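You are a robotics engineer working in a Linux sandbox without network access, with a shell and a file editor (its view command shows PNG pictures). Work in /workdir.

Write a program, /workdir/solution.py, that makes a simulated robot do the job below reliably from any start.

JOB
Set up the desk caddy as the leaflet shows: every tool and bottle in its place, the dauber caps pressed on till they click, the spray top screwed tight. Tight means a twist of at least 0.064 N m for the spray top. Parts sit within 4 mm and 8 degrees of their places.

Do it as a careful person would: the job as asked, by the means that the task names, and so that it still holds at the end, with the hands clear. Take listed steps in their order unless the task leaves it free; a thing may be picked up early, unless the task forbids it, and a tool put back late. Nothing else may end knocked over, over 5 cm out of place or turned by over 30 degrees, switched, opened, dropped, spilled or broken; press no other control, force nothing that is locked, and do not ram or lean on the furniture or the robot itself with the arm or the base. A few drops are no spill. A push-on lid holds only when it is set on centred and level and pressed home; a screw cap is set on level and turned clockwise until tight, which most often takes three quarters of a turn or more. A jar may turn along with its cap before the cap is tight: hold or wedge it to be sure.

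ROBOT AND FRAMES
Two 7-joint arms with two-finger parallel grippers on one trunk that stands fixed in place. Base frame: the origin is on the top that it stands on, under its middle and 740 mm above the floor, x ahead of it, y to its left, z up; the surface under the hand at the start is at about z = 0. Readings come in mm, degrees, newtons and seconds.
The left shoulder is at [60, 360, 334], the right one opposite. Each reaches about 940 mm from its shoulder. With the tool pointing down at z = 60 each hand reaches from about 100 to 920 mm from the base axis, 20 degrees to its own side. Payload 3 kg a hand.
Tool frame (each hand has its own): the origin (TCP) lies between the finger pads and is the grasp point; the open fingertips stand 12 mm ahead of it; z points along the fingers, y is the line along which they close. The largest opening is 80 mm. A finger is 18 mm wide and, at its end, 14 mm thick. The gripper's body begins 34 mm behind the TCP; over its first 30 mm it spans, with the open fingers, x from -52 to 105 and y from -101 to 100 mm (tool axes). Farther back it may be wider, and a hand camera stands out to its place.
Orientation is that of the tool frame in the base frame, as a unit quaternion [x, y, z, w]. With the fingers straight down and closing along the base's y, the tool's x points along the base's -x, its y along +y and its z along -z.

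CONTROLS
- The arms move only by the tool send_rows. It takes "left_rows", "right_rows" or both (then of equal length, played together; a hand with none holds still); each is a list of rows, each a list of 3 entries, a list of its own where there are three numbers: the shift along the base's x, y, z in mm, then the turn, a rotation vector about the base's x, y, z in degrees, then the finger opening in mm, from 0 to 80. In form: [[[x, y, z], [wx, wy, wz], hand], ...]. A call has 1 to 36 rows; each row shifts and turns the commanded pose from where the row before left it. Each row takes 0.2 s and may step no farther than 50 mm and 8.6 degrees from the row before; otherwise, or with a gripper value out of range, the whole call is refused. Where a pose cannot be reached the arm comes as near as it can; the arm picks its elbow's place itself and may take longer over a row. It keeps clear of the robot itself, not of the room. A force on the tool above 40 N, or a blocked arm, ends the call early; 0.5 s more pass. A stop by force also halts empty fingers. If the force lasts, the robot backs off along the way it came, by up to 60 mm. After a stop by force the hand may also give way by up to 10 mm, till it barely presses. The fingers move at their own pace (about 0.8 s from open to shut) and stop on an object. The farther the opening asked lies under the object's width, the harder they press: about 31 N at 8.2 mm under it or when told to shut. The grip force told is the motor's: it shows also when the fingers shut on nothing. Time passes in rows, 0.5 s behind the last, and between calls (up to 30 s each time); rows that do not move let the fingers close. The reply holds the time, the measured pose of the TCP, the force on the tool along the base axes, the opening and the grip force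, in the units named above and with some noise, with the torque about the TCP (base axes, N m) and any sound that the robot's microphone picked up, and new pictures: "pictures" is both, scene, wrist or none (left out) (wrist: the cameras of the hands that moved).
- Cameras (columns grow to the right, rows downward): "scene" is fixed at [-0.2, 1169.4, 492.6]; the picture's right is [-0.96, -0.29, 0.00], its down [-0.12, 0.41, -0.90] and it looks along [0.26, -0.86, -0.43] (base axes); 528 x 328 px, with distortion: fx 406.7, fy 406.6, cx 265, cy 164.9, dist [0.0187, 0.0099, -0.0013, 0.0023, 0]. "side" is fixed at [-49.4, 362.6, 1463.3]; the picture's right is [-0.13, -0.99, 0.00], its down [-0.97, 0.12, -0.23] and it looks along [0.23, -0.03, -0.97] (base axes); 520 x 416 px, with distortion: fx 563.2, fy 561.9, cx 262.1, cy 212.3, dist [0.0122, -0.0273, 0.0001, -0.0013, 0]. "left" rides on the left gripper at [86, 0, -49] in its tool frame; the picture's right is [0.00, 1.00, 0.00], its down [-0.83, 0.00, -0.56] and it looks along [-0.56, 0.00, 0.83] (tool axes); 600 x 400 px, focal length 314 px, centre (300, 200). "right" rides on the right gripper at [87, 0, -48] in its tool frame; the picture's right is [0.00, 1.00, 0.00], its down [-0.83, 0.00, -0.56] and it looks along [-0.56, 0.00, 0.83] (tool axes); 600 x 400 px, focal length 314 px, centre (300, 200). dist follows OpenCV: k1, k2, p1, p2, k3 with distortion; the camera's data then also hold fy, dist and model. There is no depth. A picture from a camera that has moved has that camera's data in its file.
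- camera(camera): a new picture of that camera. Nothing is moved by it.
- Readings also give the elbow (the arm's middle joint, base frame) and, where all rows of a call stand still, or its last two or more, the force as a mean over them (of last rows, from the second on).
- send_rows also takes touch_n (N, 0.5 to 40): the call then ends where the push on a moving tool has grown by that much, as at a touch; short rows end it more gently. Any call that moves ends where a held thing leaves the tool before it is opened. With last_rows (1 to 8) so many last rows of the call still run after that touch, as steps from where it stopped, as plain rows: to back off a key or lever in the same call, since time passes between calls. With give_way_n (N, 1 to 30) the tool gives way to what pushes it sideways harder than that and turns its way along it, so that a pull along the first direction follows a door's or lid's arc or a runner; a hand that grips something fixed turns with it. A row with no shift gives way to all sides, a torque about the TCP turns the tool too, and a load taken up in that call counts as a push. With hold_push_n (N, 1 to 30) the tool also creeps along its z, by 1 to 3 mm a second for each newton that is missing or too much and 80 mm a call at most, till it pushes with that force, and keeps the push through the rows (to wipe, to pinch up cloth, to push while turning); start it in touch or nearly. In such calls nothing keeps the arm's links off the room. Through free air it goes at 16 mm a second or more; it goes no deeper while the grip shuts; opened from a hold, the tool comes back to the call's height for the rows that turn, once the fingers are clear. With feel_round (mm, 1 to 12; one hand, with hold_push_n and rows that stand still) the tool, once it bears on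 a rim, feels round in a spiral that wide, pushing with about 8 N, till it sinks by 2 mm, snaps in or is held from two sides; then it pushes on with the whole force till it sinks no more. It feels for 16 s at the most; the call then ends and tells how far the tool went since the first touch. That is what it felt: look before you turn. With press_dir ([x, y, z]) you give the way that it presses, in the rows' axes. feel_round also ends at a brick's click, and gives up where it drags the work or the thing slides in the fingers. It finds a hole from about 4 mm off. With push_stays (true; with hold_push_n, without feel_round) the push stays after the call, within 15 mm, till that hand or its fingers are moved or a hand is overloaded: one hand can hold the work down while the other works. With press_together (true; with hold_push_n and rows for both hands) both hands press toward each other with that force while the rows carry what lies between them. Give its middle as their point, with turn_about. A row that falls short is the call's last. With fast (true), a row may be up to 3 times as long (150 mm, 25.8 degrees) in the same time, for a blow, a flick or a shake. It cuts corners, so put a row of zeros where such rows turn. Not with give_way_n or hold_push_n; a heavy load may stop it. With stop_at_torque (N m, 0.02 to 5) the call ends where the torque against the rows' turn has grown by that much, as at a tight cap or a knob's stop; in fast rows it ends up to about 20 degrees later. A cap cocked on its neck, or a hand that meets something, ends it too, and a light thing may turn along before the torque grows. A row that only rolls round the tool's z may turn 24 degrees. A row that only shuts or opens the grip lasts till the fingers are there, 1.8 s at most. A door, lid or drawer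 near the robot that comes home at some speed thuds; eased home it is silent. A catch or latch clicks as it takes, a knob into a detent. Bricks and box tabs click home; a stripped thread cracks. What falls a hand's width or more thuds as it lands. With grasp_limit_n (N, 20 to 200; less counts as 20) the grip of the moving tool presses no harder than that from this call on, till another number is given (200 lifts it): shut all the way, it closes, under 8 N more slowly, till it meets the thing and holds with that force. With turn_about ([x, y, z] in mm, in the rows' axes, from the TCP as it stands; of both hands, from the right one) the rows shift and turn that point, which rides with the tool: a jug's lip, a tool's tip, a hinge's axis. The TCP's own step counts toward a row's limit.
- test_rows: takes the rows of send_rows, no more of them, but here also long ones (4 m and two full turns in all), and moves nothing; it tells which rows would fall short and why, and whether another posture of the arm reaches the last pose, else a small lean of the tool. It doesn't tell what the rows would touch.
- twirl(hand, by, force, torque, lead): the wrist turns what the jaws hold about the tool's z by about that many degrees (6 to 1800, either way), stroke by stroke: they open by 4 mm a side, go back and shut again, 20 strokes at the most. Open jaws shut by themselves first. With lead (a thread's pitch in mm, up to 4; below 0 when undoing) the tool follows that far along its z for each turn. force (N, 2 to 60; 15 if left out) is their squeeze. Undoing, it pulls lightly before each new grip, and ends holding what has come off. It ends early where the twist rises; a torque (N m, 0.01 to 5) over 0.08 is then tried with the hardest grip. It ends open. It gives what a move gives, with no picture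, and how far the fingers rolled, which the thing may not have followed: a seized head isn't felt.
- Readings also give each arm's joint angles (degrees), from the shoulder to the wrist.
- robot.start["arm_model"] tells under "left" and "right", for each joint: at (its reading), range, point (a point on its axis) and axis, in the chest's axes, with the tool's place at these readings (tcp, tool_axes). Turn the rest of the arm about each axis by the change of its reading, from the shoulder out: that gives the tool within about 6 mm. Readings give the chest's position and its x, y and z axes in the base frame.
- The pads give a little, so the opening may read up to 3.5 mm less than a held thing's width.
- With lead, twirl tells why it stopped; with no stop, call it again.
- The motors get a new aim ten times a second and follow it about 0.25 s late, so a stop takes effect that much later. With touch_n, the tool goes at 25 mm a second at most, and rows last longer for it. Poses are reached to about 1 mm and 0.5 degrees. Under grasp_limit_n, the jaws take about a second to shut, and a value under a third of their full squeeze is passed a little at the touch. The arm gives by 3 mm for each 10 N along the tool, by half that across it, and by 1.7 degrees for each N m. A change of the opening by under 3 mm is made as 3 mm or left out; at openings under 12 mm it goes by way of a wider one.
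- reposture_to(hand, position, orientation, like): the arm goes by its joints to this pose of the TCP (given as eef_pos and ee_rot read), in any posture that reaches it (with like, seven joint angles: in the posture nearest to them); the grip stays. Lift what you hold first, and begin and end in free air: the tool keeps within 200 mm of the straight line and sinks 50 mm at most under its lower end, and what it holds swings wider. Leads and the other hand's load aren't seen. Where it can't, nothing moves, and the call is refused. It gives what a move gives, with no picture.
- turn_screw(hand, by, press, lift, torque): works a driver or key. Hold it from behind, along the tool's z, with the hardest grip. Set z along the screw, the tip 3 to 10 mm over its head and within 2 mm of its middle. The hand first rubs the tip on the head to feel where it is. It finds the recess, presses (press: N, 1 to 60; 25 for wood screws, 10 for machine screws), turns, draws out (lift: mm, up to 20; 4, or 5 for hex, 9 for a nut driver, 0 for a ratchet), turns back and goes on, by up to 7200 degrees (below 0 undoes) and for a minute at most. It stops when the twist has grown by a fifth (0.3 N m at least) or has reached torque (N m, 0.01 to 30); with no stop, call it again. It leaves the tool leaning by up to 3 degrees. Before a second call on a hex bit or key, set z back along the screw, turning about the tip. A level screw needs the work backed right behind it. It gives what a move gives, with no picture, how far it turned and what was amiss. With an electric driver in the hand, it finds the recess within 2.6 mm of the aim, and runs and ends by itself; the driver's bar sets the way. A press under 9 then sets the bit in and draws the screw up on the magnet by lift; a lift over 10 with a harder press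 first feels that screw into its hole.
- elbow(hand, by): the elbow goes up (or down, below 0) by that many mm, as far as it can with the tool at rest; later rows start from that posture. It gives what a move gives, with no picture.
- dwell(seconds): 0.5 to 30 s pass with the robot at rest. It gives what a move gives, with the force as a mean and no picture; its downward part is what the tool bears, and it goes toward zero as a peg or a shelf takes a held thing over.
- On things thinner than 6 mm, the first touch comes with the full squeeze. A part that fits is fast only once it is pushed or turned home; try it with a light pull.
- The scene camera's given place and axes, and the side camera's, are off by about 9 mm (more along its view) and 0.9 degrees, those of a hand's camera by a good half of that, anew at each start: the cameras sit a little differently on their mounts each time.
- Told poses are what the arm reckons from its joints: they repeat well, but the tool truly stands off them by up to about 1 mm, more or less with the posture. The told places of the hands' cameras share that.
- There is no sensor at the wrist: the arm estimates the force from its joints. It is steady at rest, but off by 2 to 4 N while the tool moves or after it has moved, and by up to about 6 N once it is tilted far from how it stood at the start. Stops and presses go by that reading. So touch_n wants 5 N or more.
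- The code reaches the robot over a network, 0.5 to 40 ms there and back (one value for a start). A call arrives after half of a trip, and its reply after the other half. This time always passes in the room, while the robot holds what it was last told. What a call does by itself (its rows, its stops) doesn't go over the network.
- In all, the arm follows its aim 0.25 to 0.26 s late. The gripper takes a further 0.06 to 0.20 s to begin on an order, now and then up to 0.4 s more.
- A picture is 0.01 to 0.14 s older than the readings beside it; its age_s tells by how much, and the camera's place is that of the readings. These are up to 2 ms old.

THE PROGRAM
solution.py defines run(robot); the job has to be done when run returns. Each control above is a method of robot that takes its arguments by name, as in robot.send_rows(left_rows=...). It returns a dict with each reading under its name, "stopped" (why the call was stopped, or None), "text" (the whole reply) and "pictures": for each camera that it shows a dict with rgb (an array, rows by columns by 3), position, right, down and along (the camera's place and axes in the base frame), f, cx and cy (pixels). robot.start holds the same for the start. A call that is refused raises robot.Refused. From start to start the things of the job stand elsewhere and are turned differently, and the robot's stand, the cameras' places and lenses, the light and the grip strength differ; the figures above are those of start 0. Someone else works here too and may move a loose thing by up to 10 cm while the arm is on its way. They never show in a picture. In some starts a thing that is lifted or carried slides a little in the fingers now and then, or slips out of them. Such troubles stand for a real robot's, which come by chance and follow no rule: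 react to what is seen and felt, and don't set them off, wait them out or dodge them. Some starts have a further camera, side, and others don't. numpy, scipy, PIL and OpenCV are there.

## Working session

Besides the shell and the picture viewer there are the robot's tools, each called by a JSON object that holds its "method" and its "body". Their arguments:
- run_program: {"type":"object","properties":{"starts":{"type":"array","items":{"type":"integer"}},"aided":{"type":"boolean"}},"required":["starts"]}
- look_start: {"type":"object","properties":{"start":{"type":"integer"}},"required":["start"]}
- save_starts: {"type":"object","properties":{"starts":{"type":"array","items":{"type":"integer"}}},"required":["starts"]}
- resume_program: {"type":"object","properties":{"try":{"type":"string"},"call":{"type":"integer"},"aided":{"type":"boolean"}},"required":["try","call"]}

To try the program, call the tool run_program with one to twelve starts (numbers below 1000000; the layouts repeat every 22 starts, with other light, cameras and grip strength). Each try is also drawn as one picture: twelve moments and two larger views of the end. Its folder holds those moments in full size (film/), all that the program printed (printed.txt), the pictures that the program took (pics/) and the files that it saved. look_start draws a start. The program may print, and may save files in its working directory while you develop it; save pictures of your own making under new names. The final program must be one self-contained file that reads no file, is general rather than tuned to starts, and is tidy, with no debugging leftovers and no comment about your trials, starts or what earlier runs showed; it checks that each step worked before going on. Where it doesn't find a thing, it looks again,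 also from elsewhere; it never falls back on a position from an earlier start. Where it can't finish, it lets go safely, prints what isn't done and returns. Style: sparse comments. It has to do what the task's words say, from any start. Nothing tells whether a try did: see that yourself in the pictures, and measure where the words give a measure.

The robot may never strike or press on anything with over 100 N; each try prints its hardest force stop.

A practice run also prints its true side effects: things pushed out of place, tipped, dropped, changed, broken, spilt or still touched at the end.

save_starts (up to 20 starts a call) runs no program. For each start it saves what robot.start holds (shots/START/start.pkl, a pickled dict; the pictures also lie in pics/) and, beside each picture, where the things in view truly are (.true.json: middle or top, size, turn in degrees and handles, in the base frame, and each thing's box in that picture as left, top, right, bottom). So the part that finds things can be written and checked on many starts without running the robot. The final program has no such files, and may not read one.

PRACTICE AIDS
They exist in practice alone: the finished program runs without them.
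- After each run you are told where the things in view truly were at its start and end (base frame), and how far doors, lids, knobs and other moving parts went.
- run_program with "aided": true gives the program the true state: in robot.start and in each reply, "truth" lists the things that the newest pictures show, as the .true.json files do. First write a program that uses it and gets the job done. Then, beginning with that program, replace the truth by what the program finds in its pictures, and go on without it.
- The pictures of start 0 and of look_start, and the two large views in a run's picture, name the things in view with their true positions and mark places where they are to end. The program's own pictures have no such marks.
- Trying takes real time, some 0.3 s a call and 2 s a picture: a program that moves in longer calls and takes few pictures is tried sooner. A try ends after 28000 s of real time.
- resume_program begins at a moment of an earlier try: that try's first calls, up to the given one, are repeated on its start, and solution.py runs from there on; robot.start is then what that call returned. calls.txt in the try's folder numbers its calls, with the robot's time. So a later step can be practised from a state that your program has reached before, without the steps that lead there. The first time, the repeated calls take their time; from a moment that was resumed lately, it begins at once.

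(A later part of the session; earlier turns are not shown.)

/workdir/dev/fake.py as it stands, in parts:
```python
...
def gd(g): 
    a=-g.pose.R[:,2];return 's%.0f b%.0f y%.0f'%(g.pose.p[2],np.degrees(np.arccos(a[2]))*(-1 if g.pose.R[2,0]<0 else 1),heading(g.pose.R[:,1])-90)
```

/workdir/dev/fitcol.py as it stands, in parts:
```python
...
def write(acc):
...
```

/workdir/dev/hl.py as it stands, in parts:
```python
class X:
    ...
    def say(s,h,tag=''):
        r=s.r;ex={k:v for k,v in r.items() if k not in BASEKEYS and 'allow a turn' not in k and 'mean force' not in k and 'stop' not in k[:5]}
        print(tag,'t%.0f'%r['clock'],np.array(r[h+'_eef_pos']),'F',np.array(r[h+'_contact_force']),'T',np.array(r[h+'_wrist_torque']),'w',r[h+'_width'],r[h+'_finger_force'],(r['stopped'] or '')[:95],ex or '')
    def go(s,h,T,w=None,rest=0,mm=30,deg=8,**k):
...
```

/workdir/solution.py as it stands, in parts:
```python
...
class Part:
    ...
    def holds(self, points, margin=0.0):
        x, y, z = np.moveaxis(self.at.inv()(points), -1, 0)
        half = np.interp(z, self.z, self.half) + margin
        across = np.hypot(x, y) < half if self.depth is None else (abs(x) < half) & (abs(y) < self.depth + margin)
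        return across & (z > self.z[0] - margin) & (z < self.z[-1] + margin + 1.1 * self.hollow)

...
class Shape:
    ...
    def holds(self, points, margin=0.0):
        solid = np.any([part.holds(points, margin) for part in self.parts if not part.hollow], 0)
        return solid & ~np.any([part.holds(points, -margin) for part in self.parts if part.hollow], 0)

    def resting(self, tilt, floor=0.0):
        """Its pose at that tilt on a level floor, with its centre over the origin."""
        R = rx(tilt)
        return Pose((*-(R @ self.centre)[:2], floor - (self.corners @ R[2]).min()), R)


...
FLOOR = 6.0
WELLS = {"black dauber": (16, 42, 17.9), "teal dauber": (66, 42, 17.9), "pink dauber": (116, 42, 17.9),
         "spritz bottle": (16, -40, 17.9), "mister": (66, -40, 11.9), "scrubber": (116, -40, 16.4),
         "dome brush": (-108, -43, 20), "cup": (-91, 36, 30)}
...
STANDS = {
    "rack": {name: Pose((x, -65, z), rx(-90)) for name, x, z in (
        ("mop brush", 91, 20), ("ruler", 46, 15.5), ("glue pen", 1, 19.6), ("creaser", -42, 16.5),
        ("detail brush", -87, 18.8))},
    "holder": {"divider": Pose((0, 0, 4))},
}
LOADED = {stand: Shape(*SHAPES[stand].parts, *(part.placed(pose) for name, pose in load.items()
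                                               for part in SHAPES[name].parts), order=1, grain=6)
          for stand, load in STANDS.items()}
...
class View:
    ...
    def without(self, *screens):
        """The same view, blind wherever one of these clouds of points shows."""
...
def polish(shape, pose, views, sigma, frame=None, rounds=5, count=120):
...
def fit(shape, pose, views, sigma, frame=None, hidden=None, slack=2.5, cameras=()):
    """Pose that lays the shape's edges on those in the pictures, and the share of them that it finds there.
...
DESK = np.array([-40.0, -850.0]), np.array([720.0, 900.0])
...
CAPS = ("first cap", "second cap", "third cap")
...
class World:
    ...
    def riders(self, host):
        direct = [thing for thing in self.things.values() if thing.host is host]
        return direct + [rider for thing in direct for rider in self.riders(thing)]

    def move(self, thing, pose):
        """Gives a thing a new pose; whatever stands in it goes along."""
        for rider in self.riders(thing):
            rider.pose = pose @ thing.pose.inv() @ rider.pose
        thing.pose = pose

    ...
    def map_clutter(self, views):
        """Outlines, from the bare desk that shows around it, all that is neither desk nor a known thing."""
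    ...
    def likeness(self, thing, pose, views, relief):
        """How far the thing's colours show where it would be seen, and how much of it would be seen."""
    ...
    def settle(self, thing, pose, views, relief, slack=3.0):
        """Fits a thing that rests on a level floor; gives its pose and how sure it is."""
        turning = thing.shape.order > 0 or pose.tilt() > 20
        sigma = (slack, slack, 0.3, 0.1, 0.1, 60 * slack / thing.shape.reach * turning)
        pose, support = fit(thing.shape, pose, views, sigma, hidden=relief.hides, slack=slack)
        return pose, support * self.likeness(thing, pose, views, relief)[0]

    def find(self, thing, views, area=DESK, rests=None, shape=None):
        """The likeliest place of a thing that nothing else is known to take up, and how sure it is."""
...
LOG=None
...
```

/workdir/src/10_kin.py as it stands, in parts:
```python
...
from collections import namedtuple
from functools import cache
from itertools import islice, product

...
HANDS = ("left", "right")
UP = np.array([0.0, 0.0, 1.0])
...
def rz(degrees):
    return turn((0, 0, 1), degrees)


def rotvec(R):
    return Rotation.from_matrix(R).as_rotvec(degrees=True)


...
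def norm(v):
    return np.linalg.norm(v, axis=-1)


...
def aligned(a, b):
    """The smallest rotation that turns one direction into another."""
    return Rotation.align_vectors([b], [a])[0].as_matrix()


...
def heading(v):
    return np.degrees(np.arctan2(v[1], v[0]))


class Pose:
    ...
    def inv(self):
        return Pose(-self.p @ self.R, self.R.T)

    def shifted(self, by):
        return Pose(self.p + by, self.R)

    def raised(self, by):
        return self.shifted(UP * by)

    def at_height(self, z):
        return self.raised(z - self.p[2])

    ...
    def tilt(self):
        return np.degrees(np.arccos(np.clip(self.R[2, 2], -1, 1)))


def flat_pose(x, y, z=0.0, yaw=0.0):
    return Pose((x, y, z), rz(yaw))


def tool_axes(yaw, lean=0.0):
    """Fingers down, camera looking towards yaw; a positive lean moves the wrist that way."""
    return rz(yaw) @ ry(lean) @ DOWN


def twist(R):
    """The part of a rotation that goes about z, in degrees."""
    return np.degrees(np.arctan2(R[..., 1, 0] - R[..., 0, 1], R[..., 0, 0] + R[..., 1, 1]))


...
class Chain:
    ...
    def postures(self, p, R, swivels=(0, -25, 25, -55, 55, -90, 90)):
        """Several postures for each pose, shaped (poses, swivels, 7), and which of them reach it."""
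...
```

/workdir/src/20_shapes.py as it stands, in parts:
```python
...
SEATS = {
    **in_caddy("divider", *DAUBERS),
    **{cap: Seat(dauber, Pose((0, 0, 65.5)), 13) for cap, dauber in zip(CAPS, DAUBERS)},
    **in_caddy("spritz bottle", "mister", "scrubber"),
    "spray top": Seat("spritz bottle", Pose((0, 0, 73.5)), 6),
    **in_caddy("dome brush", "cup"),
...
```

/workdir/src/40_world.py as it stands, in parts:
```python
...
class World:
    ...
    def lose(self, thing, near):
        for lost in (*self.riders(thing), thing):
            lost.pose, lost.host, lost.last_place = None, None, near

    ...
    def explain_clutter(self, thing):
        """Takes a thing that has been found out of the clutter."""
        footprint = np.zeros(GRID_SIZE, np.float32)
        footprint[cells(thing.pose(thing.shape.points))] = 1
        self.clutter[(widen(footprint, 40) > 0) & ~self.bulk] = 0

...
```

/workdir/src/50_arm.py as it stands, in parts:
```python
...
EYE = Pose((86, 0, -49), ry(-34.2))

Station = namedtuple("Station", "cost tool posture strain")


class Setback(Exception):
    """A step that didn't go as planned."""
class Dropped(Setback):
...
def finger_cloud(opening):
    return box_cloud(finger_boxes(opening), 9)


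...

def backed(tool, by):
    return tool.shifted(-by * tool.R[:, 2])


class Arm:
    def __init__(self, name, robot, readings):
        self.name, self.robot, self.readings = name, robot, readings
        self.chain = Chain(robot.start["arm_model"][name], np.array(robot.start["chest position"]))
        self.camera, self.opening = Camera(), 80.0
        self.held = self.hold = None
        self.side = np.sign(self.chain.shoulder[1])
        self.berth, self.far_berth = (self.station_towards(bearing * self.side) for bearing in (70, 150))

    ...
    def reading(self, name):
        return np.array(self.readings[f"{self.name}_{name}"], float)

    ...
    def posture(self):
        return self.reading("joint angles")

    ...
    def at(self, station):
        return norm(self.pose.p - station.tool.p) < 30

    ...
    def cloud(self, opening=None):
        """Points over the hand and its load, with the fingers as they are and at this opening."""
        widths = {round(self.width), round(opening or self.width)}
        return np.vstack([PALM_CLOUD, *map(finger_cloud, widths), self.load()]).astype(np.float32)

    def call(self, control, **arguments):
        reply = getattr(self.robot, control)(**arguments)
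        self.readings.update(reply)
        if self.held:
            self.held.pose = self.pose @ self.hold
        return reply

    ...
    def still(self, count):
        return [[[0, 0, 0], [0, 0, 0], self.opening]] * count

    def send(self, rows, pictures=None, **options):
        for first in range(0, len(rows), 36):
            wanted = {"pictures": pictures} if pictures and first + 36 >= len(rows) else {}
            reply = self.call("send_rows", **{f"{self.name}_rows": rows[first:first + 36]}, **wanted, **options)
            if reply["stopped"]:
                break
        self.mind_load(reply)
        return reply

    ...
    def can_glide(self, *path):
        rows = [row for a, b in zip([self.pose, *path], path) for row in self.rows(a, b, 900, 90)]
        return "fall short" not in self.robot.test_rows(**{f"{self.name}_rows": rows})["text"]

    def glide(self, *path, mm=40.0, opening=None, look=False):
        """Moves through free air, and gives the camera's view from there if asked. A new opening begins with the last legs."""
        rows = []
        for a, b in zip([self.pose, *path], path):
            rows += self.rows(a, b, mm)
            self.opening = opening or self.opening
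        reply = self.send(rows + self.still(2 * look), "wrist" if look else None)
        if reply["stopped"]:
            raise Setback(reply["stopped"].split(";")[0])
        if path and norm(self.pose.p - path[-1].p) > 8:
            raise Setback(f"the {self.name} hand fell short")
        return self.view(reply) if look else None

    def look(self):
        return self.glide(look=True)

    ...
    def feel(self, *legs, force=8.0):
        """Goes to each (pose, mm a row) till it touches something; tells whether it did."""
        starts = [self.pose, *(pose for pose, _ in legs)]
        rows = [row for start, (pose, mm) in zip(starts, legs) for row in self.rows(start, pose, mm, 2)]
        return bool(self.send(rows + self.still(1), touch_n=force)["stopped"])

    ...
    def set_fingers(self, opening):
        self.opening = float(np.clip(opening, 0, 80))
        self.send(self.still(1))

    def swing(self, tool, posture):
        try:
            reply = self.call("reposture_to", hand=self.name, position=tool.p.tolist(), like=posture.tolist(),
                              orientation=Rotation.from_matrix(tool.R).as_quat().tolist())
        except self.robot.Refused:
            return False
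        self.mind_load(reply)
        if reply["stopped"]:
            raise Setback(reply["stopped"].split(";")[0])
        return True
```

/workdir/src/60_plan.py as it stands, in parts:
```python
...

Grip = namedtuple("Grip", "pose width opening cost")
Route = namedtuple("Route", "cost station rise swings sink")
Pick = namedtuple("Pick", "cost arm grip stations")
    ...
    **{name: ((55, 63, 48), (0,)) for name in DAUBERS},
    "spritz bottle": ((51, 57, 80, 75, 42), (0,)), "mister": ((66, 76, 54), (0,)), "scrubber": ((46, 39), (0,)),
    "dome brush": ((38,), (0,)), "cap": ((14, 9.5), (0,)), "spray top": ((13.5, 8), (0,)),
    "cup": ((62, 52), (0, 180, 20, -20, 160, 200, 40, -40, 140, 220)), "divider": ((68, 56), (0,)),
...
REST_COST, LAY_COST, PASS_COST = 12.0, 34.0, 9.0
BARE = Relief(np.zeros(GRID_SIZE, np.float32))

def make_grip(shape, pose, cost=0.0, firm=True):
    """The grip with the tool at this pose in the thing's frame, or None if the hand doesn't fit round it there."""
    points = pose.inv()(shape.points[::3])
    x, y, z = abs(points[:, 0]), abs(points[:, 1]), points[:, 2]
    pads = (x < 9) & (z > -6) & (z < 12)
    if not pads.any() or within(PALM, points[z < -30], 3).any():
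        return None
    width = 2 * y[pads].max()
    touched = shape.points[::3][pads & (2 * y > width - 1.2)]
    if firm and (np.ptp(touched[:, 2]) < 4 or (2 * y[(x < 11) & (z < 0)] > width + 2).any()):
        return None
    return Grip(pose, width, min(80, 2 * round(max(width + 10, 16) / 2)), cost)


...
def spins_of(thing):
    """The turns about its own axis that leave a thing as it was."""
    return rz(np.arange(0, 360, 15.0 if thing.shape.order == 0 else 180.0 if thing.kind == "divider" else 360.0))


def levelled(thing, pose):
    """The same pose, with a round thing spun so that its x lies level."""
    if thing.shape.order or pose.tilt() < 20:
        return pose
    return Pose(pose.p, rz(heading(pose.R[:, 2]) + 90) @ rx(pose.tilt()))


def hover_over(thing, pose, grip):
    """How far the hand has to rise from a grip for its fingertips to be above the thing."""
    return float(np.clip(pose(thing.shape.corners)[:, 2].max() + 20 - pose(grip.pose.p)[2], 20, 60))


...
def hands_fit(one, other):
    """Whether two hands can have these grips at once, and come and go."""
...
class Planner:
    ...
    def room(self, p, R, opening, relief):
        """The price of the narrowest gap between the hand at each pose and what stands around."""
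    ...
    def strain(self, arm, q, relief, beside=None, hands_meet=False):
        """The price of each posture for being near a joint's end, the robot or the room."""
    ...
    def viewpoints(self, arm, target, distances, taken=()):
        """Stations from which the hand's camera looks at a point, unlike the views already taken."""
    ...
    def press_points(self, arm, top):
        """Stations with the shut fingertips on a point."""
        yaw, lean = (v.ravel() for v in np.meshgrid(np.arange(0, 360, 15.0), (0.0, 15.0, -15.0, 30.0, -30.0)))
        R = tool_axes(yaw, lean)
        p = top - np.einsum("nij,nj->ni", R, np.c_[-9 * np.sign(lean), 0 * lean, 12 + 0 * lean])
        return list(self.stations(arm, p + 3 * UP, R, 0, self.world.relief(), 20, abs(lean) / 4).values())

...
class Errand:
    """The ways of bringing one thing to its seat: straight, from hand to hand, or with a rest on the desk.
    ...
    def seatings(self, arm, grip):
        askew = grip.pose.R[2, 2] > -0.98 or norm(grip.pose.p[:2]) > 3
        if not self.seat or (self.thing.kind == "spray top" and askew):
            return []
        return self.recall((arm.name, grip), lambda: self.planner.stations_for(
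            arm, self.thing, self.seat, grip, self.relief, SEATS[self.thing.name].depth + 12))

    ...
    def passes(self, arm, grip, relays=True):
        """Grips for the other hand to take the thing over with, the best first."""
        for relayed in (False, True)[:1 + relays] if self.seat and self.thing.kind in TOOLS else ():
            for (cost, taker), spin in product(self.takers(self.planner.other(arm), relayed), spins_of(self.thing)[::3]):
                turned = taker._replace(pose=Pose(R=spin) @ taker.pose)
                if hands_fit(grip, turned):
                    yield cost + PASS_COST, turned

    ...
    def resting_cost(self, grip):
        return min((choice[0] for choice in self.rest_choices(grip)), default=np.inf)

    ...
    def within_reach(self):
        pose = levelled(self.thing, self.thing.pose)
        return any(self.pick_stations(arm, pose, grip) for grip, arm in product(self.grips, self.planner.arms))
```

```bash
cd /workdir && python - <<'EOF'
p='/workdir/src/50_arm.py';s=open(p).read()
s=s.replace('''        self.held = self.hold = None
''','''        self.held = self.hold = self.taken = None
        self.heard = ""
''')
s=s.replace('''        widths = {round(self.width), round(opening or self.width)}''','''        widths = {round(self.width), round(self.width if opening is None else opening)}''')
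s=s.replace('''            self.opening = opening or self.opening
''','''            self.opening = self.opening if opening is None else opening
''')
s=s.replace('''        self.readings.update(reply)
''','''        self.readings.update(reply)
        self.heard += str(reply.get("heard", ""))
''')
s=s.replace('''        """Moves through free air, and gives the camera's view from there if asked. A new opening begins with the last legs."""''',
'''        """Moves through free air, with a new opening after the first leg; gives the camera's view there if asked."""''')
s=s.replace('''    def swing(self, tool, posture):''','''    def grasp(self, thing, hold, width):
        """Shuts the fingers on a thing that should be at this pose in the tool's frame."""
        self.set_fingers(0)
        if not width - 5 < self.width < width + 4:
            raise Setback(f"the {self.name} hand shut to {self.width:.0f} mm, not {width:.0f}")
        level = rz(heading(self.pose.R[:, 1]) - 90)
        self.held, self.hold, self.taken = thing, hold, (hold, Pose(R=self.pose.R.T @ level))
        self.heard, thing.host = "", None

    def grip(self):
        width = make_grip(self.held.shape, self.hold.inv(), firm=False)
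        return grip_at(self.hold.inv(), max(self.width, width.width if width else 0), 0.0)

    def ease(self):
        """Takes the push off the tool."""
        force = self.reading("contact_force")[2]
        if force > 5:
            self.send([[[0, 0, 0.2 * (force - 2)], [0, 0, 0], self.opening]] * 2)

    def let_go(self, opening):
        self.held = None
        self.set_fingers(opening)

    def swing(self, tool, posture):''')
s=s.replace('''    def grip(self):
        width = make_grip(self.held.shape, self.hold.inv(), firm=False)
        return grip_at(self.hold.inv(), max(self.width, width.width if width else 0), 0.0)
''','''    def grip(self):
        return grip_at(self.hold.inv(), self.width + 0.5, 0.0)
''')
s=s.replace('''Station = namedtuple("Station", "cost tool posture strain")
''','''Station = namedtuple("Station", "cost tool posture strain")
Grip = namedtuple("Grip", "pose width opening cost")
''')
s=s.replace('''def backed(tool, by):''','''def grip_at(pose, width, cost):
    return Grip(pose, width, min(80, 2 * round(max(width + 10, 16) / 2)), cost)


def backed(tool, by):''')
open(p,'w').write(s)
p='/workdir/src/60_plan.py';s=open(p).read()
s=s.replace('''Grip = namedtuple("Grip", "pose width opening cost")
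''','')
s=s.replace("return Grip(pose, width, min(80, 2 * round(max(width + 10, 16) / 2)), cost)","return grip_at(pose, width, cost)")
open(p,'w').write(s)
EOF
cat > src/70_pilot.py <<'EOF'
# ---------------------------------------------------------------- getting about

class Pilot:
    def __init__(self, planner):
        self.planner = planner

    def park(self, arm, far=False):
        if not arm.parked:
            self.travel(arm, [arm.berth], alone=False)
        berth = arm.far_berth if far else arm.berth
        if (far or arm.at(arm.berth)) and abs(arm.posture - berth.posture).max() > 15:
            arm.swing(berth.tool, berth.posture)

    def make_way(self, arm, stations, relief):
        other, q = self.planner.other(arm), np.array([station.posture for station in stations[:2]])
        near, far = (self.planner.strain(arm, q, relief, berth.posture) for berth in (other.berth, other.far_berth))
        self.park(other, far=(near > far + 0.3).any())

    def travel(self, arm, stations, hover=0.0, opening=None, alone=True):
        """Takes the hand to hover over the best of these stations that it finds a way to, and gives that station."""
        if alone and stations:
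            self.make_way(arm, stations, BARE)
        if arm.at(arm.far_berth):
            arm.swing(arm.berth.tool, arm.berth.posture)
        for _ in range(4):
            routes = self.planner.routes(arm, stations, hover, opening)[:8]
            route = next((route for route in routes
                          if arm.can_glide(*route.rise, *([] if route.swings else [route.station.tool]))), None)
            if route:
                arm.glide(*route.rise, opening=opening)
                if not route.swings:
                    return route.station
                if all(arm.swing(*stop) for stop in route.swings) and arm.can_glide(*route.sink, route.station.tool):
                    arm.glide(*route.sink, opening=opening)
                    return route.station
            failed = [route.station] if route else stations[:3]
            self.planner.barred += [(arm, station.tool) for station in failed]
            stations = [station for station in stations if not any(station is bad for bad in failed)]
        raise Setback(f"the {arm.name} hand finds no way there")
EOF
cat > src/75_lookout.py <<'EOF'
# ---------------------------------------------------------------- looking

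SURE, IN_PLACE = 0.38, 0.3
SURVEY = [(440, y) for y in (665, 475, 285, 95)] + [(200, y) for y in (95, 285, 475, 665)]


def around(point, by):
    return np.maximum(point[:2] - by, DESK[0]), np.minimum(point[:2] + by, DESK[1])


class Lookout:
    def __init__(self, pilot):
        self.pilot, self.planner = pilot, pilot.planner
        self.world, self.arms = self.planner.world, self.planner.arms

    def survey(self, height=420):
        """Pictures of the whole desk from above, by one arm after the other."""
        views = []
        for arm in self.arms:
            for x, y in SURVEY:
                for yaw in (0, -35, 35, -70):
                    R = tool_axes(yaw * arm.side, 34)
                    tool = Pose((x, y * arm.side, height) - R @ EYE.p, R)
                    q, ok = (v[0] for v in arm.chain.postures(tool.p[None], R[None]))
                    ok &= arm.chain.slack(q) > 4
                    if ok.any() and arm.swing(tool, q[ok.argmax()]):
                        views.append(arm.look())
                        break
            arm.swing(arm.berth.tool, arm.berth.posture)
        return views

    def look_at(self, point, distances=(240, 320, 400), taken=(), arms=None):
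        """A new view of a point, by the free hand that has it easiest."""
        options = []
        for arm in arms or [arm for arm in self.arms if not arm.held]:
            stations = self.planner.viewpoints(arm, point, distances, taken)
            if stations:
                options.append((stations[0].cost + 2 * arm.parked, arm, stations))
        if not options:
            raise Setback("there is nowhere to look from")
        _, arm, stations = min(options, key=lambda option: option[0])
        self.pilot.travel(arm, stations, opening=80)
        return arm.look()

    def calibrate(self, views, *slacks):
        caddy, cameras = self.world["caddy"], [arm.camera for arm in self.arms]
        for slack in slacks:
            caddy.pose, _ = fit(caddy.shape, caddy.pose, views, (10, 10, 0.2, 0.05, 0.05, 5), slack=slack, cameras=cameras)

    def take_stock(self):
        """Finds the caddy, learns on it how the cameras sit, and finds all the rest."""
        world, caddy = self.world, self.world["caddy"]
        for arm in self.arms:
            arm.glide(arm.pose.at_height(380))
        for arm in self.arms:
            arm.swing(arm.berth.tool, arm.berth.posture)
        for height in (420, 500):
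            views = self.survey(height)
            caddy.pose, sure = world.find(caddy, views)
            if sure > 0.2:
                break
        else:
            raise Setback("the caddy is nowhere to be seen")
        self.calibrate(views, 10, 3)
        world.map_clutter(views)
        self.find_leaflet(views)
        close = []
        for arm in self.arms[::-1]:
            mine = []
            for distances in ((230, 300, 380, 460), (150, 230, 300, 380, 460), (150, 230, 300, 380, 460)):
                with suppress(Setback):
                    mine.append(self.look_at(caddy.pose(UP * 30), distances, mine, [arm]))
                    self.calibrate(views + close + mine, 8, 2)
            close += mine
        self.calibrate(views + close, 1.5)
        self.find_all(views, close)

    def find_leaflet(self, views):
        leaflet, y = self.world["leaflet"], self.world["caddy"].pose.p[1]
        pose, sure = self.world.find(leaflet, views, ((400, y - 300), (800, y + 300)))
        if sure > 0.2:
            leaflet.pose, self.world.wall = pose, pose(leaflet.shape.corners)[:, 0].max()

    def find_all(self, survey, close):
        world = self.world
        loose = [world[name] for name in (*STANDS, "cup", *WELLS, *CAPS, "spray top")]
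        for thing in loose:
            if thing.pose is None:
                pose, sure = world.find(thing, survey + close, shape=LOADED.get(thing.name))
                thing.pose = pose if sure > SURE else None
                for name, place in STANDS.get(thing.name, {}).items() if thing.pose else ():
                    pose, sure = world.settle(world[name], thing.pose @ place, survey + close, world.relief(clutter=False), 2)
                    if sure > IN_PLACE:
                        world[name].pose, world[name].host = pose, thing
        world.map_clutter(survey + close)

    def sight(self, thing, view, slack=3.0):
        """Tells whether a view shows the thing about where it should be, and notes exactly where."""
        pose, sure = self.world.settle(thing, thing.pose, [view], self.world.relief(thing, clutter=False), slack)
        if sure > IN_PLACE:
            self.world.move(thing, pose)
        return sure > IN_PLACE

    def spot(self, thing, views, area):
        """Looks for a thing in the views, standing or lying, on the desk or on something."""
        best = None, SURE
        for floor in (0, 30, 14, FLOOR) if thing.name in SEATS else (0,):
            rests = [thing.shape.resting(tilt, floor) for tilt in thing.shape.rests]
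            for rest in rests:
                pose, sure = self.world.find(thing, views, area, [rest])
                best = (pose, sure + 0.03) if sure > best[1] else best
        if best[0]:
            self.world.move(thing, best[0]) if thing.pose else setattr(thing, "pose", best[0])
            self.world.explain_clutter(thing)
        return best[0] is not None

    def seek(self, thing, views=()):
        """Looks for a lost thing: from several sides where it was last, then all over the desk."""
        views, near = list(views), thing.last_place
        for reach in (150, 200, 300) if near is not None else ():
            with suppress(Setback):
                views.append(self.look_at(near * (1, 1, 0), (180 + reach, 260 + reach), views))
            if len(views) > 1 and self.spot(thing, views, around(near, reach)):
                return
        for arm in self.arms:
            self.pilot.park(arm)
        if not self.spot(thing, self.survey(), DESK):
            raise Setback("it is nowhere to be seen")

    def check_hold(self, arm, view):
        """Measures how the thing sits in the fingers; it may have slid there."""
        thing, (hold, level) = arm.held, arm.taken
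        frame, relief = view.tool @ level, self.world.relief(thing, *self.world.riders(thing), clutter=False)

        def fitted(pose, sigma):
            pose, support = fit(thing.shape, pose, [view], sigma, frame, relief.hides, 2.0)
            return pose, support * self.world.likeness(thing, pose, [view], relief)[0]

        pose, sure = fitted(view.tool @ hold, (1.5, 1, 0.4, 0.3, 0.5, 0.3))
        slid, _ = polish(thing.shape, pose, [view], (10, 0.5, 10, 0.5, 8, 0.5), frame, rounds=7, count=200)
        slid, surer = fitted(slid, (3, 1, 3, 0.3, 3, 0.3))
        if surer > sure + 0.12:
            pose, sure, arm.taken = slid, surer, (view.tool.inv() @ slid, level)
        if sure < 0.1 and arm.width < 2:
            raise Dropped(arm)
        arm.hold, thing.pose = view.tool.inv() @ pose, pose

    def sight_seat(self, arm, view):
        """Where the held thing belongs, as this view shows it."""
        thing = arm.held
        host = self.world[SEATS[thing.name].host]
        view = view.without(thing.pose(thing.shape.points[::5]))
        if not self.sight(host, view):
            self.world.lose(host, host.centre)
            raise Setback(f"the {host.name} isn't where it was")
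        relief = self.world.relief(thing, host, clutter=False)
        sigma = (2, 2, 1, 0.3, 0.3, 1) if host.name == "caddy" else (2, 2, 0.5, 0.3, 0.3, host.shape.order)
        seat = fit(host.shape, host.pose, [view], sigma, hidden=relief.hides, slack=1.5)[0] @ SEATS[thing.name].place
        return flat_pose(*seat.p, twist(seat.R))

    def inspect(self):
        """Looks the caddy over; what isn't in its seat counts as lost."""
        world, views = self.world, []
        for _ in range(3):
            with suppress(Setback):
                views.append(self.look_at(world["caddy"].pose(UP * 40), (280, 340, 400), views))
        for thing in world.things.values():
            if thing.seated:
                relief = world.relief(thing, clutter=False)
                like, seen = world.likeness(thing, thing.pose, views, relief)
                if seen > 0.1 and like < IN_PLACE:
                    world.lose(thing, thing.centre)
EOF
cat > src/80_job.py <<'EOF'
# ---------------------------------------------------------------- the job

PITCH, TIGHT = 3.0, 0.09


class Job:
    def __init__(self, robot):
        readings = dict(robot.start)
        self.arms = [Arm(name, robot, readings) for name in HANDS]
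        self.world = World([arm.chain.shoulder for arm in self.arms])
        self.planner = Planner(self.world, self.arms)
        self.pilot = Pilot(self.planner)
        self.lookout = Lookout(self.pilot)
        self.things = [self.world[name] for name in SEATS]

    def holder(self, thing):
        return next((arm for arm in self.arms if arm.held is thing), None)

    def done(self, thing):
        return thing.seated and (thing.fast or thing.kind not in ("cap", "spray top"))

    def take(self, thing, pick):
        arm, grip, planned = pick.arm, pick.grip, levelled(thing, thing.pose)
        hover = hover_over(thing, planned, grip)
        station = self.pilot.travel(arm, pick.stations, hover, grip.opening)
        hold, view = station.tool.inv() @ planned, arm.look()
        if not self.lookout.sight(thing, view):
            near = thing.centre
            self.world.lose(thing, near)
            if not self.lookout.spot(thing, [view], around(near, 120)):
                arm.glide(arm.pose.raised(10))
            raise Setback("it isn't where it was")
        goal = levelled(thing, thing.pose) @ hold.inv()
        if norm(goal.p - station.tool.p) > 8 or norm(rotvec(goal.R @ station.tool.R.T)) > 8:
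            raise Setback("it lies a little otherwise")
        if arm.feel((goal.raised(hover - 2), 5), (goal, 5)) and arm.pose.p[2] > goal.p[2] + 2:
            self.planner.barred.append((arm, station.tool))
            raise Setback("the hand met something")
        off = arm.pose.inv()(goal.p) * (1, 0, 1)
        arm.grasp(thing, hold.shifted(off), grip.width)
        self.lookout.check_hold(arm, arm.glide(arm.pose.raised(hover), mm=10, look=True))

    def hand_over(self, giver, taken, stations):
        thing, taker = giver.held, self.planner.other(giver)
        self.pilot.travel(giver, stations[:1])
        self.pilot.travel(taker, stations[1:], opening=taken.opening + 10, alone=False)
        self.lookout.check_hold(giver, giver.glide(backed(stations[0].tool, -MEETING_GAP), look=True))
        if not hands_fit(giver.grip(), taken) or not taker.can_glide(backed(thing.pose @ taken.pose, 50), thing.pose @ taken.pose):
            self.planner.barred.append((taker, stations[1].tool))
            giver.glide(stations[0].tool)
            raise Setback("the hands can't meet")
        view = taker.glide(backed(thing.pose @ taken.pose, 40), look=True).without(giver.pose(finger_cloud(round(giver.width))))
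        seen, _ = fit(thing.shape, thing.pose, [view], (1, 1, 1, 0.5, 0.5, 0.5))
        goal = seen @ taken.pose
        try:
            if taker.feel((goal, 5)):
                raise Setback("the hand met something")
            taker.grasp(thing, taken.pose.inv().shifted(taker.pose.inv()(goal.p) * (1, 0, 1)), taken.width)
        except Setback:
            taker.set_fingers(taken.opening + 10)
            taker.glide(stations[1].tool)
            giver.glide(stations[0].tool)
            raise
        giver.let_go(giver.grip().opening + 10)
        giver.glide(stations[0].tool)
        self.lookout.check_hold(taker, taker.glide(backed(taker.pose, 50), look=True))

    def release(self, arm):
        """Lets go of what has been set down, and gives the view from above it."""
        thing, grip = arm.held, arm.grip()
        arm.ease()
        arm.let_go(grip.opening)
        return arm.glide(arm.pose.raised(hover_over(thing, thing.pose, grip)), mm=15, look=True)

    def put_down(self, arm, stations, pose):
        thing = arm.held
        station = self.pilot.travel(arm, stations, 40)
        self.lookout.check_hold(arm, arm.look())
        low = thing.pose(thing.shape.corners)[:, 2].min()
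        arm.feel((arm.pose.raised(5 - low), 5), (arm.pose.raised(-low - 5), 1.5), force=6)
        view = self.release(arm)
        near = thing.centre
        self.world.lose(thing, near)
        if not self.lookout.spot(thing, [view], around(near, 40)):
            raise Setback("it didn't stay where it was put")

    def aim(self, arm):
        """The tool's pose with the held thing in its seat, by a fresh look at both."""
        thing, view = arm.held, arm.look()
        self.lookout.check_hold(arm, view)
        seat = self.lookout.sight_seat(arm, view)
        if thing.shape.order:
            R = min(seat.R @ spins_of(thing), key=lambda R: norm(rotvec(R @ thing.pose.R.T)))
        else:
            R = aligned(thing.pose.R[:, 2], UP) @ thing.pose.R
        return Pose(seat.p, R) @ arm.hold.inv()

    def insert(self, arm, stations):
        thing = arm.held
        host, depth = self.world[SEATS[thing.name].host], SEATS[thing.name].depth
        station = self.pilot.travel(arm, stations, depth + 12)
        for _ in range(3):
            goal = self.aim(arm)
            if norm(goal.p - station.tool.p) > 10 or norm(rotvec(goal.R @ station.tool.R.T)) > 6:
                raise Setback("it has shifted in the fingers")
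            if norm(goal.raised(depth + 12).p - arm.pose.p) < 3 and norm(rotvec(goal.R @ arm.pose.R.T)) < 1.5:
                break
            arm.glide(goal.raised(depth + 12), mm=10)
        arm.feel((goal.raised(depth + 6), 3), (goal.raised(depth + 3), 2), (goal.raised(depth - 5), 2),
                 *[(goal.raised(4), 5)] * (depth > 14), (goal.raised(-5), 2))
        if arm.pose.p[2] - goal.p[2] > 3:
            arm.push(arm.still(10), 10, feel_round=4)
            arm.feel((arm.pose.at_height(goal.p[2] - 5), 3))
        if abs(arm.pose.p[2] - goal.p[2]) > 3:
            arm.ease()
            arm.glide(arm.pose.at_height(goal.p[2] + depth + 12), mm=10)
            raise Setback("it won't go in")
        thing.fast = self.screw(arm) if thing.kind == "spray top" else "snap" in arm.heard
        view = self.release(arm)
        thing.pose, thing.host = self.world.seat(thing), host
        self.lookout.sight(thing, view)

    def press(self, cap):
        """Pushes a cap home with the shut fingertips."""
        top = cap.pose(UP * cap.shape.height)
        options = [(stations[0].cost + 3 * arm.parked, arm, stations) for arm in self.arms
                   if (stations := self.planner.press_points(arm, top))]
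        if not options:
            raise Setback("no hand gets at it")
        _, arm, stations = min(options, key=lambda option: option[0])
        station = self.pilot.travel(arm, stations, 10, 0)
        arm.set_fingers(0)
        arm.heard = ""
        arm.feel((station.tool.raised(-9), 2))
        for _ in range(2):
            if "snap" not in arm.heard:
                arm.push(arm.still(12), 30)
        cap.fast = "snap" in arm.heard
        arm.ease()
        arm.glide(station.tool.raised(10), mm=10)
        if not cap.fast:
            raise Setback("it didn't click")

    def screw(self, arm):
        """Turns the top on its neck, pushing so that the bottle stands fast; tells whether it ended tight."""
        start, opening = arm.pose, arm.width + 7
        relief = self.world.relief(arm.held, self.world["spritz bottle"])

        def rolled(angle, sunk=0.0):
            return Pose(start.p - sunk * UP, rz(angle) @ start.R)

        def free(sense):
            for angle in range(15, 135, 15):
                tool = rolled(sense * angle, 6)
                if np.isinf(self.planner.room(tool.p[None], tool.R[None], 16, relief)[0]) or not arm.can_glide(rolled(sense * angle)):
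                    return angle - 15
            return 120

        fore = free(-1)
        back = min(free(1), 120 - fore) if fore < 120 else 0
        angle, total, push, loose = 0, 0, 18, []
        while total < 2200 and fore + back > 0:
            arm.push(arm.still(5), push)
            before, torques = arm.pose.p[2], []
            for _ in range((angle + fore) // 15):
                arm.push([[[0, 0, 0], [0, 0, -7.5], 0]] * 2, push)
                torques.append(float(arm.reading("wrist_torque")[2]))
            total += angle + fore
            sinking = before - arm.pose.p[2] > 0.4 * PITCH * (angle + fore) / 360
            if total < 400:
                loose += torques
            elif not sinking and np.mean(torques) - np.mean(loose) > TIGHT:
                return True
            elif not sinking:
                push = min(push + 4, 28)
            arm.ease()
            thing = arm.held
            arm.let_go(opening)
            angle = back
            arm.glide(rolled(angle, min(7, PITCH * total / 360)))
            arm.grasp(thing, arm.hold, opening - 7)
        return False

    def carry_on(self, arm, errand):
        """One step onward with what the hand holds."""
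        grip = arm.grip()
        stations = errand.seatings(arm, grip)
        direct = stations[0].cost if stations else np.inf
        for cost, taken in islice(errand.passes(arm, grip), 12) if direct > PASS_COST + 3 else ():
            meeting = self.planner.meeting(arm, grip, taken, MEETING_GAP) if cost + 2 < direct else None
            if meeting:
                return self.hand_over(arm, taken, meeting)
        rest = errand.rest(arm, grip) if errand.resting_cost(grip) + 3 < direct else None
        if rest:
            return self.put_down(arm, *rest)
        if not stations:
            raise Setback("there is nowhere to put it")
        return self.insert(arm, stations)

    def blocker(self, thing):
        """A loose thing that is in the way of taking this one."""
        loose = [other for other in self.things if other is not thing and other.pose is not None and other.host is None
                 and norm(other.centre - thing.centre) < 180]
        loose.sort(key=lambda other: norm(other.centre - thing.centre))
        for count in range(1, 4):
            for others in combinations(loose, count):
                if Errand(self.planner, thing, relief=self.world.relief(thing, *others)).within_reach():
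                    return others[0]
        return None

    def step(self, thing, to_seat):
        """Does the next thing that this one needs."""
        lost = next((other for other in (self.world["caddy"], thing) if other.pose is None), None)
        if lost:
            return self.lookout.seek(lost)
        if thing.seated and thing.kind == "cap":
            return self.press(thing)
        errand = Errand(self.planner, thing, self.world.seat(thing) if to_seat else None)
        arm = self.holder(thing)
        if arm:
            return self.carry_on(arm, errand)
        pick = errand.pick()
        if pick.arm:
            return self.take(thing, pick)
        blocker = self.blocker(thing)
        if not blocker:
            raise Setback("no hand gets at it")
        return self.set_aside(blocker)

    def persist(self, thing, to_seat, finished):
        setbacks = 0
        for _ in range(24):
            try:
                self.step(thing, to_seat)
                if finished():
                    return
            except Setback as setback:
                print(f"{thing.name}: {setback}")
                self.recover(setback)
                setbacks += 1
                if setbacks > 7:
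                    break
        for arm in self.arms:
            if arm.held:
                self.abandon(arm)

    def set_aside(self, thing):
        place = thing.centre
        self.persist(thing, False, lambda: thing.pose is not None and not self.holder(thing) and norm(thing.centre - place) > 40)

    def recover(self, setback):
        if isinstance(setback, Dropped):
            arm, thing = setback.arm, setback.arm.held
            self.world.lose(thing, arm.pose.p)
            arm.let_go(arm.opening + 20)
        for arm in self.arms:
            if not arm.held and not arm.parked and arm.pose.p[2] < 120:
                with suppress(Setback):
                    if arm.opening == 0 and arm.width > 1:
                        arm.set_fingers(arm.width + 10)
                    arm.glide(arm.pose.raised(20), mm=10)

    def abandon(self, arm):
        """Sets down what can't be brought to its seat."""
        with suppress(Setback):
            rest = Errand(self.planner, arm.held).rest(arm, arm.grip())
            if rest:
                self.put_down(arm, *rest)

    def clear_ways(self):
        """Moves aside what would be out of reach once the things before it stand in the caddy."""
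        loose = [thing for thing in self.things if thing.host is None]
        for k, thing in enumerate(self.things):
            if thing.pose is not None and thing.host is None:
                then = self.world.relief(*loose, as_seated=self.things[:k])
                if not Errand(self.planner, thing, relief=then).within_reach():
                    self.set_aside(thing)

    def work(self):
        self.lookout.take_stock()
        self.clear_ways()
        for _ in range(3):
            for thing in self.things:
                host = self.world[SEATS[thing.name].host]
                if not self.done(thing) and (host.seated or host.name == "caddy"):
                    self.planner.barred.clear()
                    self.persist(thing, True, lambda: self.done(thing))
            self.lookout.inspect()
            if all(map(self.done, self.things)):
                break

    def withdraw(self):
        for arm in self.arms:
            with suppress(Setback):
                self.pilot.park(arm)


def run(robot):
    job = Job(robot)
    try:
        job.work()
    except Setback as setback:
        print(f"Stopped: {setback}")
    job.withdraw()
    left = [thing.name for thing in job.things if not job.done(thing)]
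    print("Not done: " + ", ".join(left) if left else "The caddy is set up.")
EOF
sed -i 's/^from itertools import islice, product/from itertools import combinations, islice, product/; s/^from functools import cache/from contextlib import suppress\nfrom functools import cache/' src/10_kin.py
sed -i 's/^BARE = Relief/MEETING_GAP = 120\nBARE = Relief/' src/60_plan.py
cat > dev/rec.py <<'EOF'
import pickle as _pickle, traceback as _tb, time as _time, builtins as _b
_T=[];LOG=[];_ST={}
def _say(*a):
    _T.append('%d t%.0f '%(_ST.get('n',0),_ST.get('t',0))+' '.join(str(x) for x in a))
    with open('trace.txt','a') as f: f.write(_T[-1]+'\n')
def print(*a): _say('!!',*a);_b.print(_ST.get('n',0),*a) if len([t for t in _T if ' !! ' in t])<9 or 'one' in str(a[0])[:8] or 'caddy is' in str(a[0]) else None
def _world():
    j=_ST.get('job')
    if not j: return None
    tp=lambda q:None if q is None else (q.p.copy(),q.R.copy())
    return {'things':{n:(tp(t.pose),t.host and t.host.name,t.fast) for n,t in j.world.things.items()},'wall':j.world.wall,
      'arms':{a.name:(tp(a.camera.error),a.camera.table,a.held and a.held.name,tp(a.hold),a.taken and [tp(x) for x in a.taken],a.opening) for a in j.arms}}
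class _Rec:
    def __init__(s,robot):
        s.r=robot; s.start=dict(robot.start); s.Refused=robot.Refused; LOG.append(s.strip(robot.start))
    def strip(s,r):
        r=dict(r); r['pictures']={c:{**p,'rgb':cv2.imencode('.png',p['rgb'],[cv2.IMWRITE_PNG_COMPRESSION,1])[1]} for c,p in (r.get('pictures') or {}).items()}; return r
    def __getattr__(s,n):
        f=getattr(s.r,n)
        def g(**k):
            w=_world();_ST['n']=len(LOG)
            try: r=f(**k)
            except s.Refused as e:
                LOG.append({'call':(n,k),'refused':str(e),'world':w});_say('refused',n,str(e)[:80]); raise
            LOG.append({**s.strip(r),'call':(n,k),'world':w});_ST['t']=r.get('clock',_ST.get('t',0))
            odd={a:b for a,b in r.items() if any(x in a for x in ('leant','hardest','heard','reach','felt','feel'))}
            if odd: _say('  odd',str(odd)[:200])
            if n=='test_rows' and 'fall short' in r['text']: _say('  test',r['text'][r['text'].find('fall short'):][12:90])
            return r
        return g
def _wrap(cls,name,before=None,after=None):
    f=getattr(cls,name)
    def g(s,*a,**k):
        if before: _say(name,before(s,*a,**k))
        r=f(s,*a,**k)
        if after: _say('  '+name,after(s,r,*a,**k))
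        return r
    setattr(cls,name,g)
def _gd(g):
    a=-g.R[:,2];return 's%.0f b%.0f y%.0f'%(g.p[2],np.degrees(np.arccos(np.clip(a[2],-1,1)))*(-1 if g.R[2,0]<0 else 1),heading(g.R[:,1])-90)
def _pd(q): return None if q is None else '%s y%.1f t%.0f'%(q.p.round(1),twist(q.R),q.tilt())
exec(open('/workdir/dev/hooks.py').read()) if False else None
HOOKS
_run=run
def run(robot):
    np.set_printoptions(suppress=True,precision=2,linewidth=170)
    robot=_Rec(robot)
    init=Job.__init__
    def keep(s,r): init(s,r);_ST['job']=s
    Job.__init__=keep
    try: _run(robot)
    finally:
        j=_ST.get('job');LOG[0]['clutter']=j and j.world.clutter[::5,::5];LOG[0]['bulk']=j and j.world.bulk[::5,::5];_pickle.dump(LOG,open('log.pkl','wb'))
EOF
sed -i '/^exec(open/d' dev/rec.py
cat > dev/hooks.py <<'EOF'
_wrap(Job,'take',lambda s,t,p:f'{t.name} {p.arm.name} {_gd(p.grip.pose)} c{p.cost:.1f} at {_pd(t.pose)}')
_wrap(Job,'insert',lambda s,a,st:f'{a.held.name} {a.name} {_gd(a.hold.inv())} c{st[0].cost:.1f}')
_wrap(Job,'hand_over',lambda s,a,g,st:f'{a.held.name} {a.name} {_gd(a.hold.inv())} -> {_gd(g.pose)}')
_wrap(Job,'put_down',lambda s,a,st,p:f'{a.held.name} {a.name} {_pd(p)}')
_wrap(Job,'press',lambda s,c:c.name)
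_wrap(Job,'set_aside',lambda s,c:c.name)
_wrap(Job,'screw',lambda s,a:'',lambda s,r,a:r)
_wrap(Job,'aim',None,lambda s,r,a:f'{(r.p-a.pose.p).round(1)} {rotvec(r.R@a.pose.R.T).round(1)}')
_wrap(Lookout,'seek',lambda s,t,*a:t.name,lambda s,r,t,*a:_pd(t.pose))
_wrap(Lookout,'inspect',lambda s:'')
_wrap(Lookout,'calibrate',None,lambda s,r,*a:str([np.r_[x.camera.error.p,rotvec(x.camera.error.R)].round(1).tolist() for x in s.arms])+_pd(s.world['caddy'].pose))
_wrap(World,'find',None,lambda s,r,t,*a,**k:f'{t.name} {_pd(r[0])} {r[1]:.2f}')
_sight=Lookout.sight
def _sight2(s,t,v,*a):
    p0=t.pose;pose,sure=s.world.settle(t,t.pose,[v],s.world.relief(t,clutter=False),*a)
    _say('  sight',t.name,(pose(t.shape.centre)-p0(t.shape.centre)).round(1),'%.1f'%twist(pose.R@p0.R.T),'%.2f'%sure);return _sight(s,t,v,*a)
Lookout.sight=_sight2
_ch=Lookout.check_hold
def _ch2(s,a,v,*x,**k):
    h0,t0=a.taken[0],a.taken;r=_ch(s,a,v,*x,**k);t=a.held;rel=s.world.relief(t,clutter=False)
    _say('  hold',(a.taken[1].R.T@(a.hold.p-h0.p)).round(1),rotvec(a.hold.R@h0.R.T).round(1),'like %.2f'%s.world.likeness(t,t.pose,[v],rel)[0],'w',a.width,'SLID'*(a.taken is not t0));return r
Lookout.check_hold=_ch2
_wrap(Arm,'feel',None,lambda s,r,*l,**k:f'{r} left {(s.pose.p-l[-1][0].p).round(1)} F{s.reading("contact_force").round()}')
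_wrap(Arm,'push',None,lambda s,r,*l,**k:f'{s.pose.p.round(1)} Fz{s.reading("contact_force")[2]:.0f} Tz{s.reading("wrist_torque")[2]} {(r["stopped"] or "")[:150]}')
_wrap(Pilot,'travel',None,lambda s,r,a,*l,**k:f'{a.name} {a.pose.p.round()} c{r.cost:.1f} q{a.posture.round().astype(int).tolist()}')
EOF
cat > dev/build.py <<'EOF'
"""build.py final | dev [extra files...]"""
import sys,glob
mode=sys.argv[1];extra=sys.argv[2:]
parts=[open(p).read() for p in sorted(glob.glob('/workdir/src/*.py'))+extra]
if mode!='final': parts.append(open('/workdir/dev/rec.py').read().replace('HOOKS',open('/workdir/dev/hooks.py').read()))
open('/workdir/solution.py','w').write('\n\n'.join(p.strip('\n')+'\n' for p in parts))
EOF
python dev/build.py dev && python -m pyflakes solution.py 2>&1 | head; python -c "import runpy;runpy.run_path('solution.py')"; wc -l solution.py
```

```text
python3.13: No module named pyflakes
2129 solution.py
```

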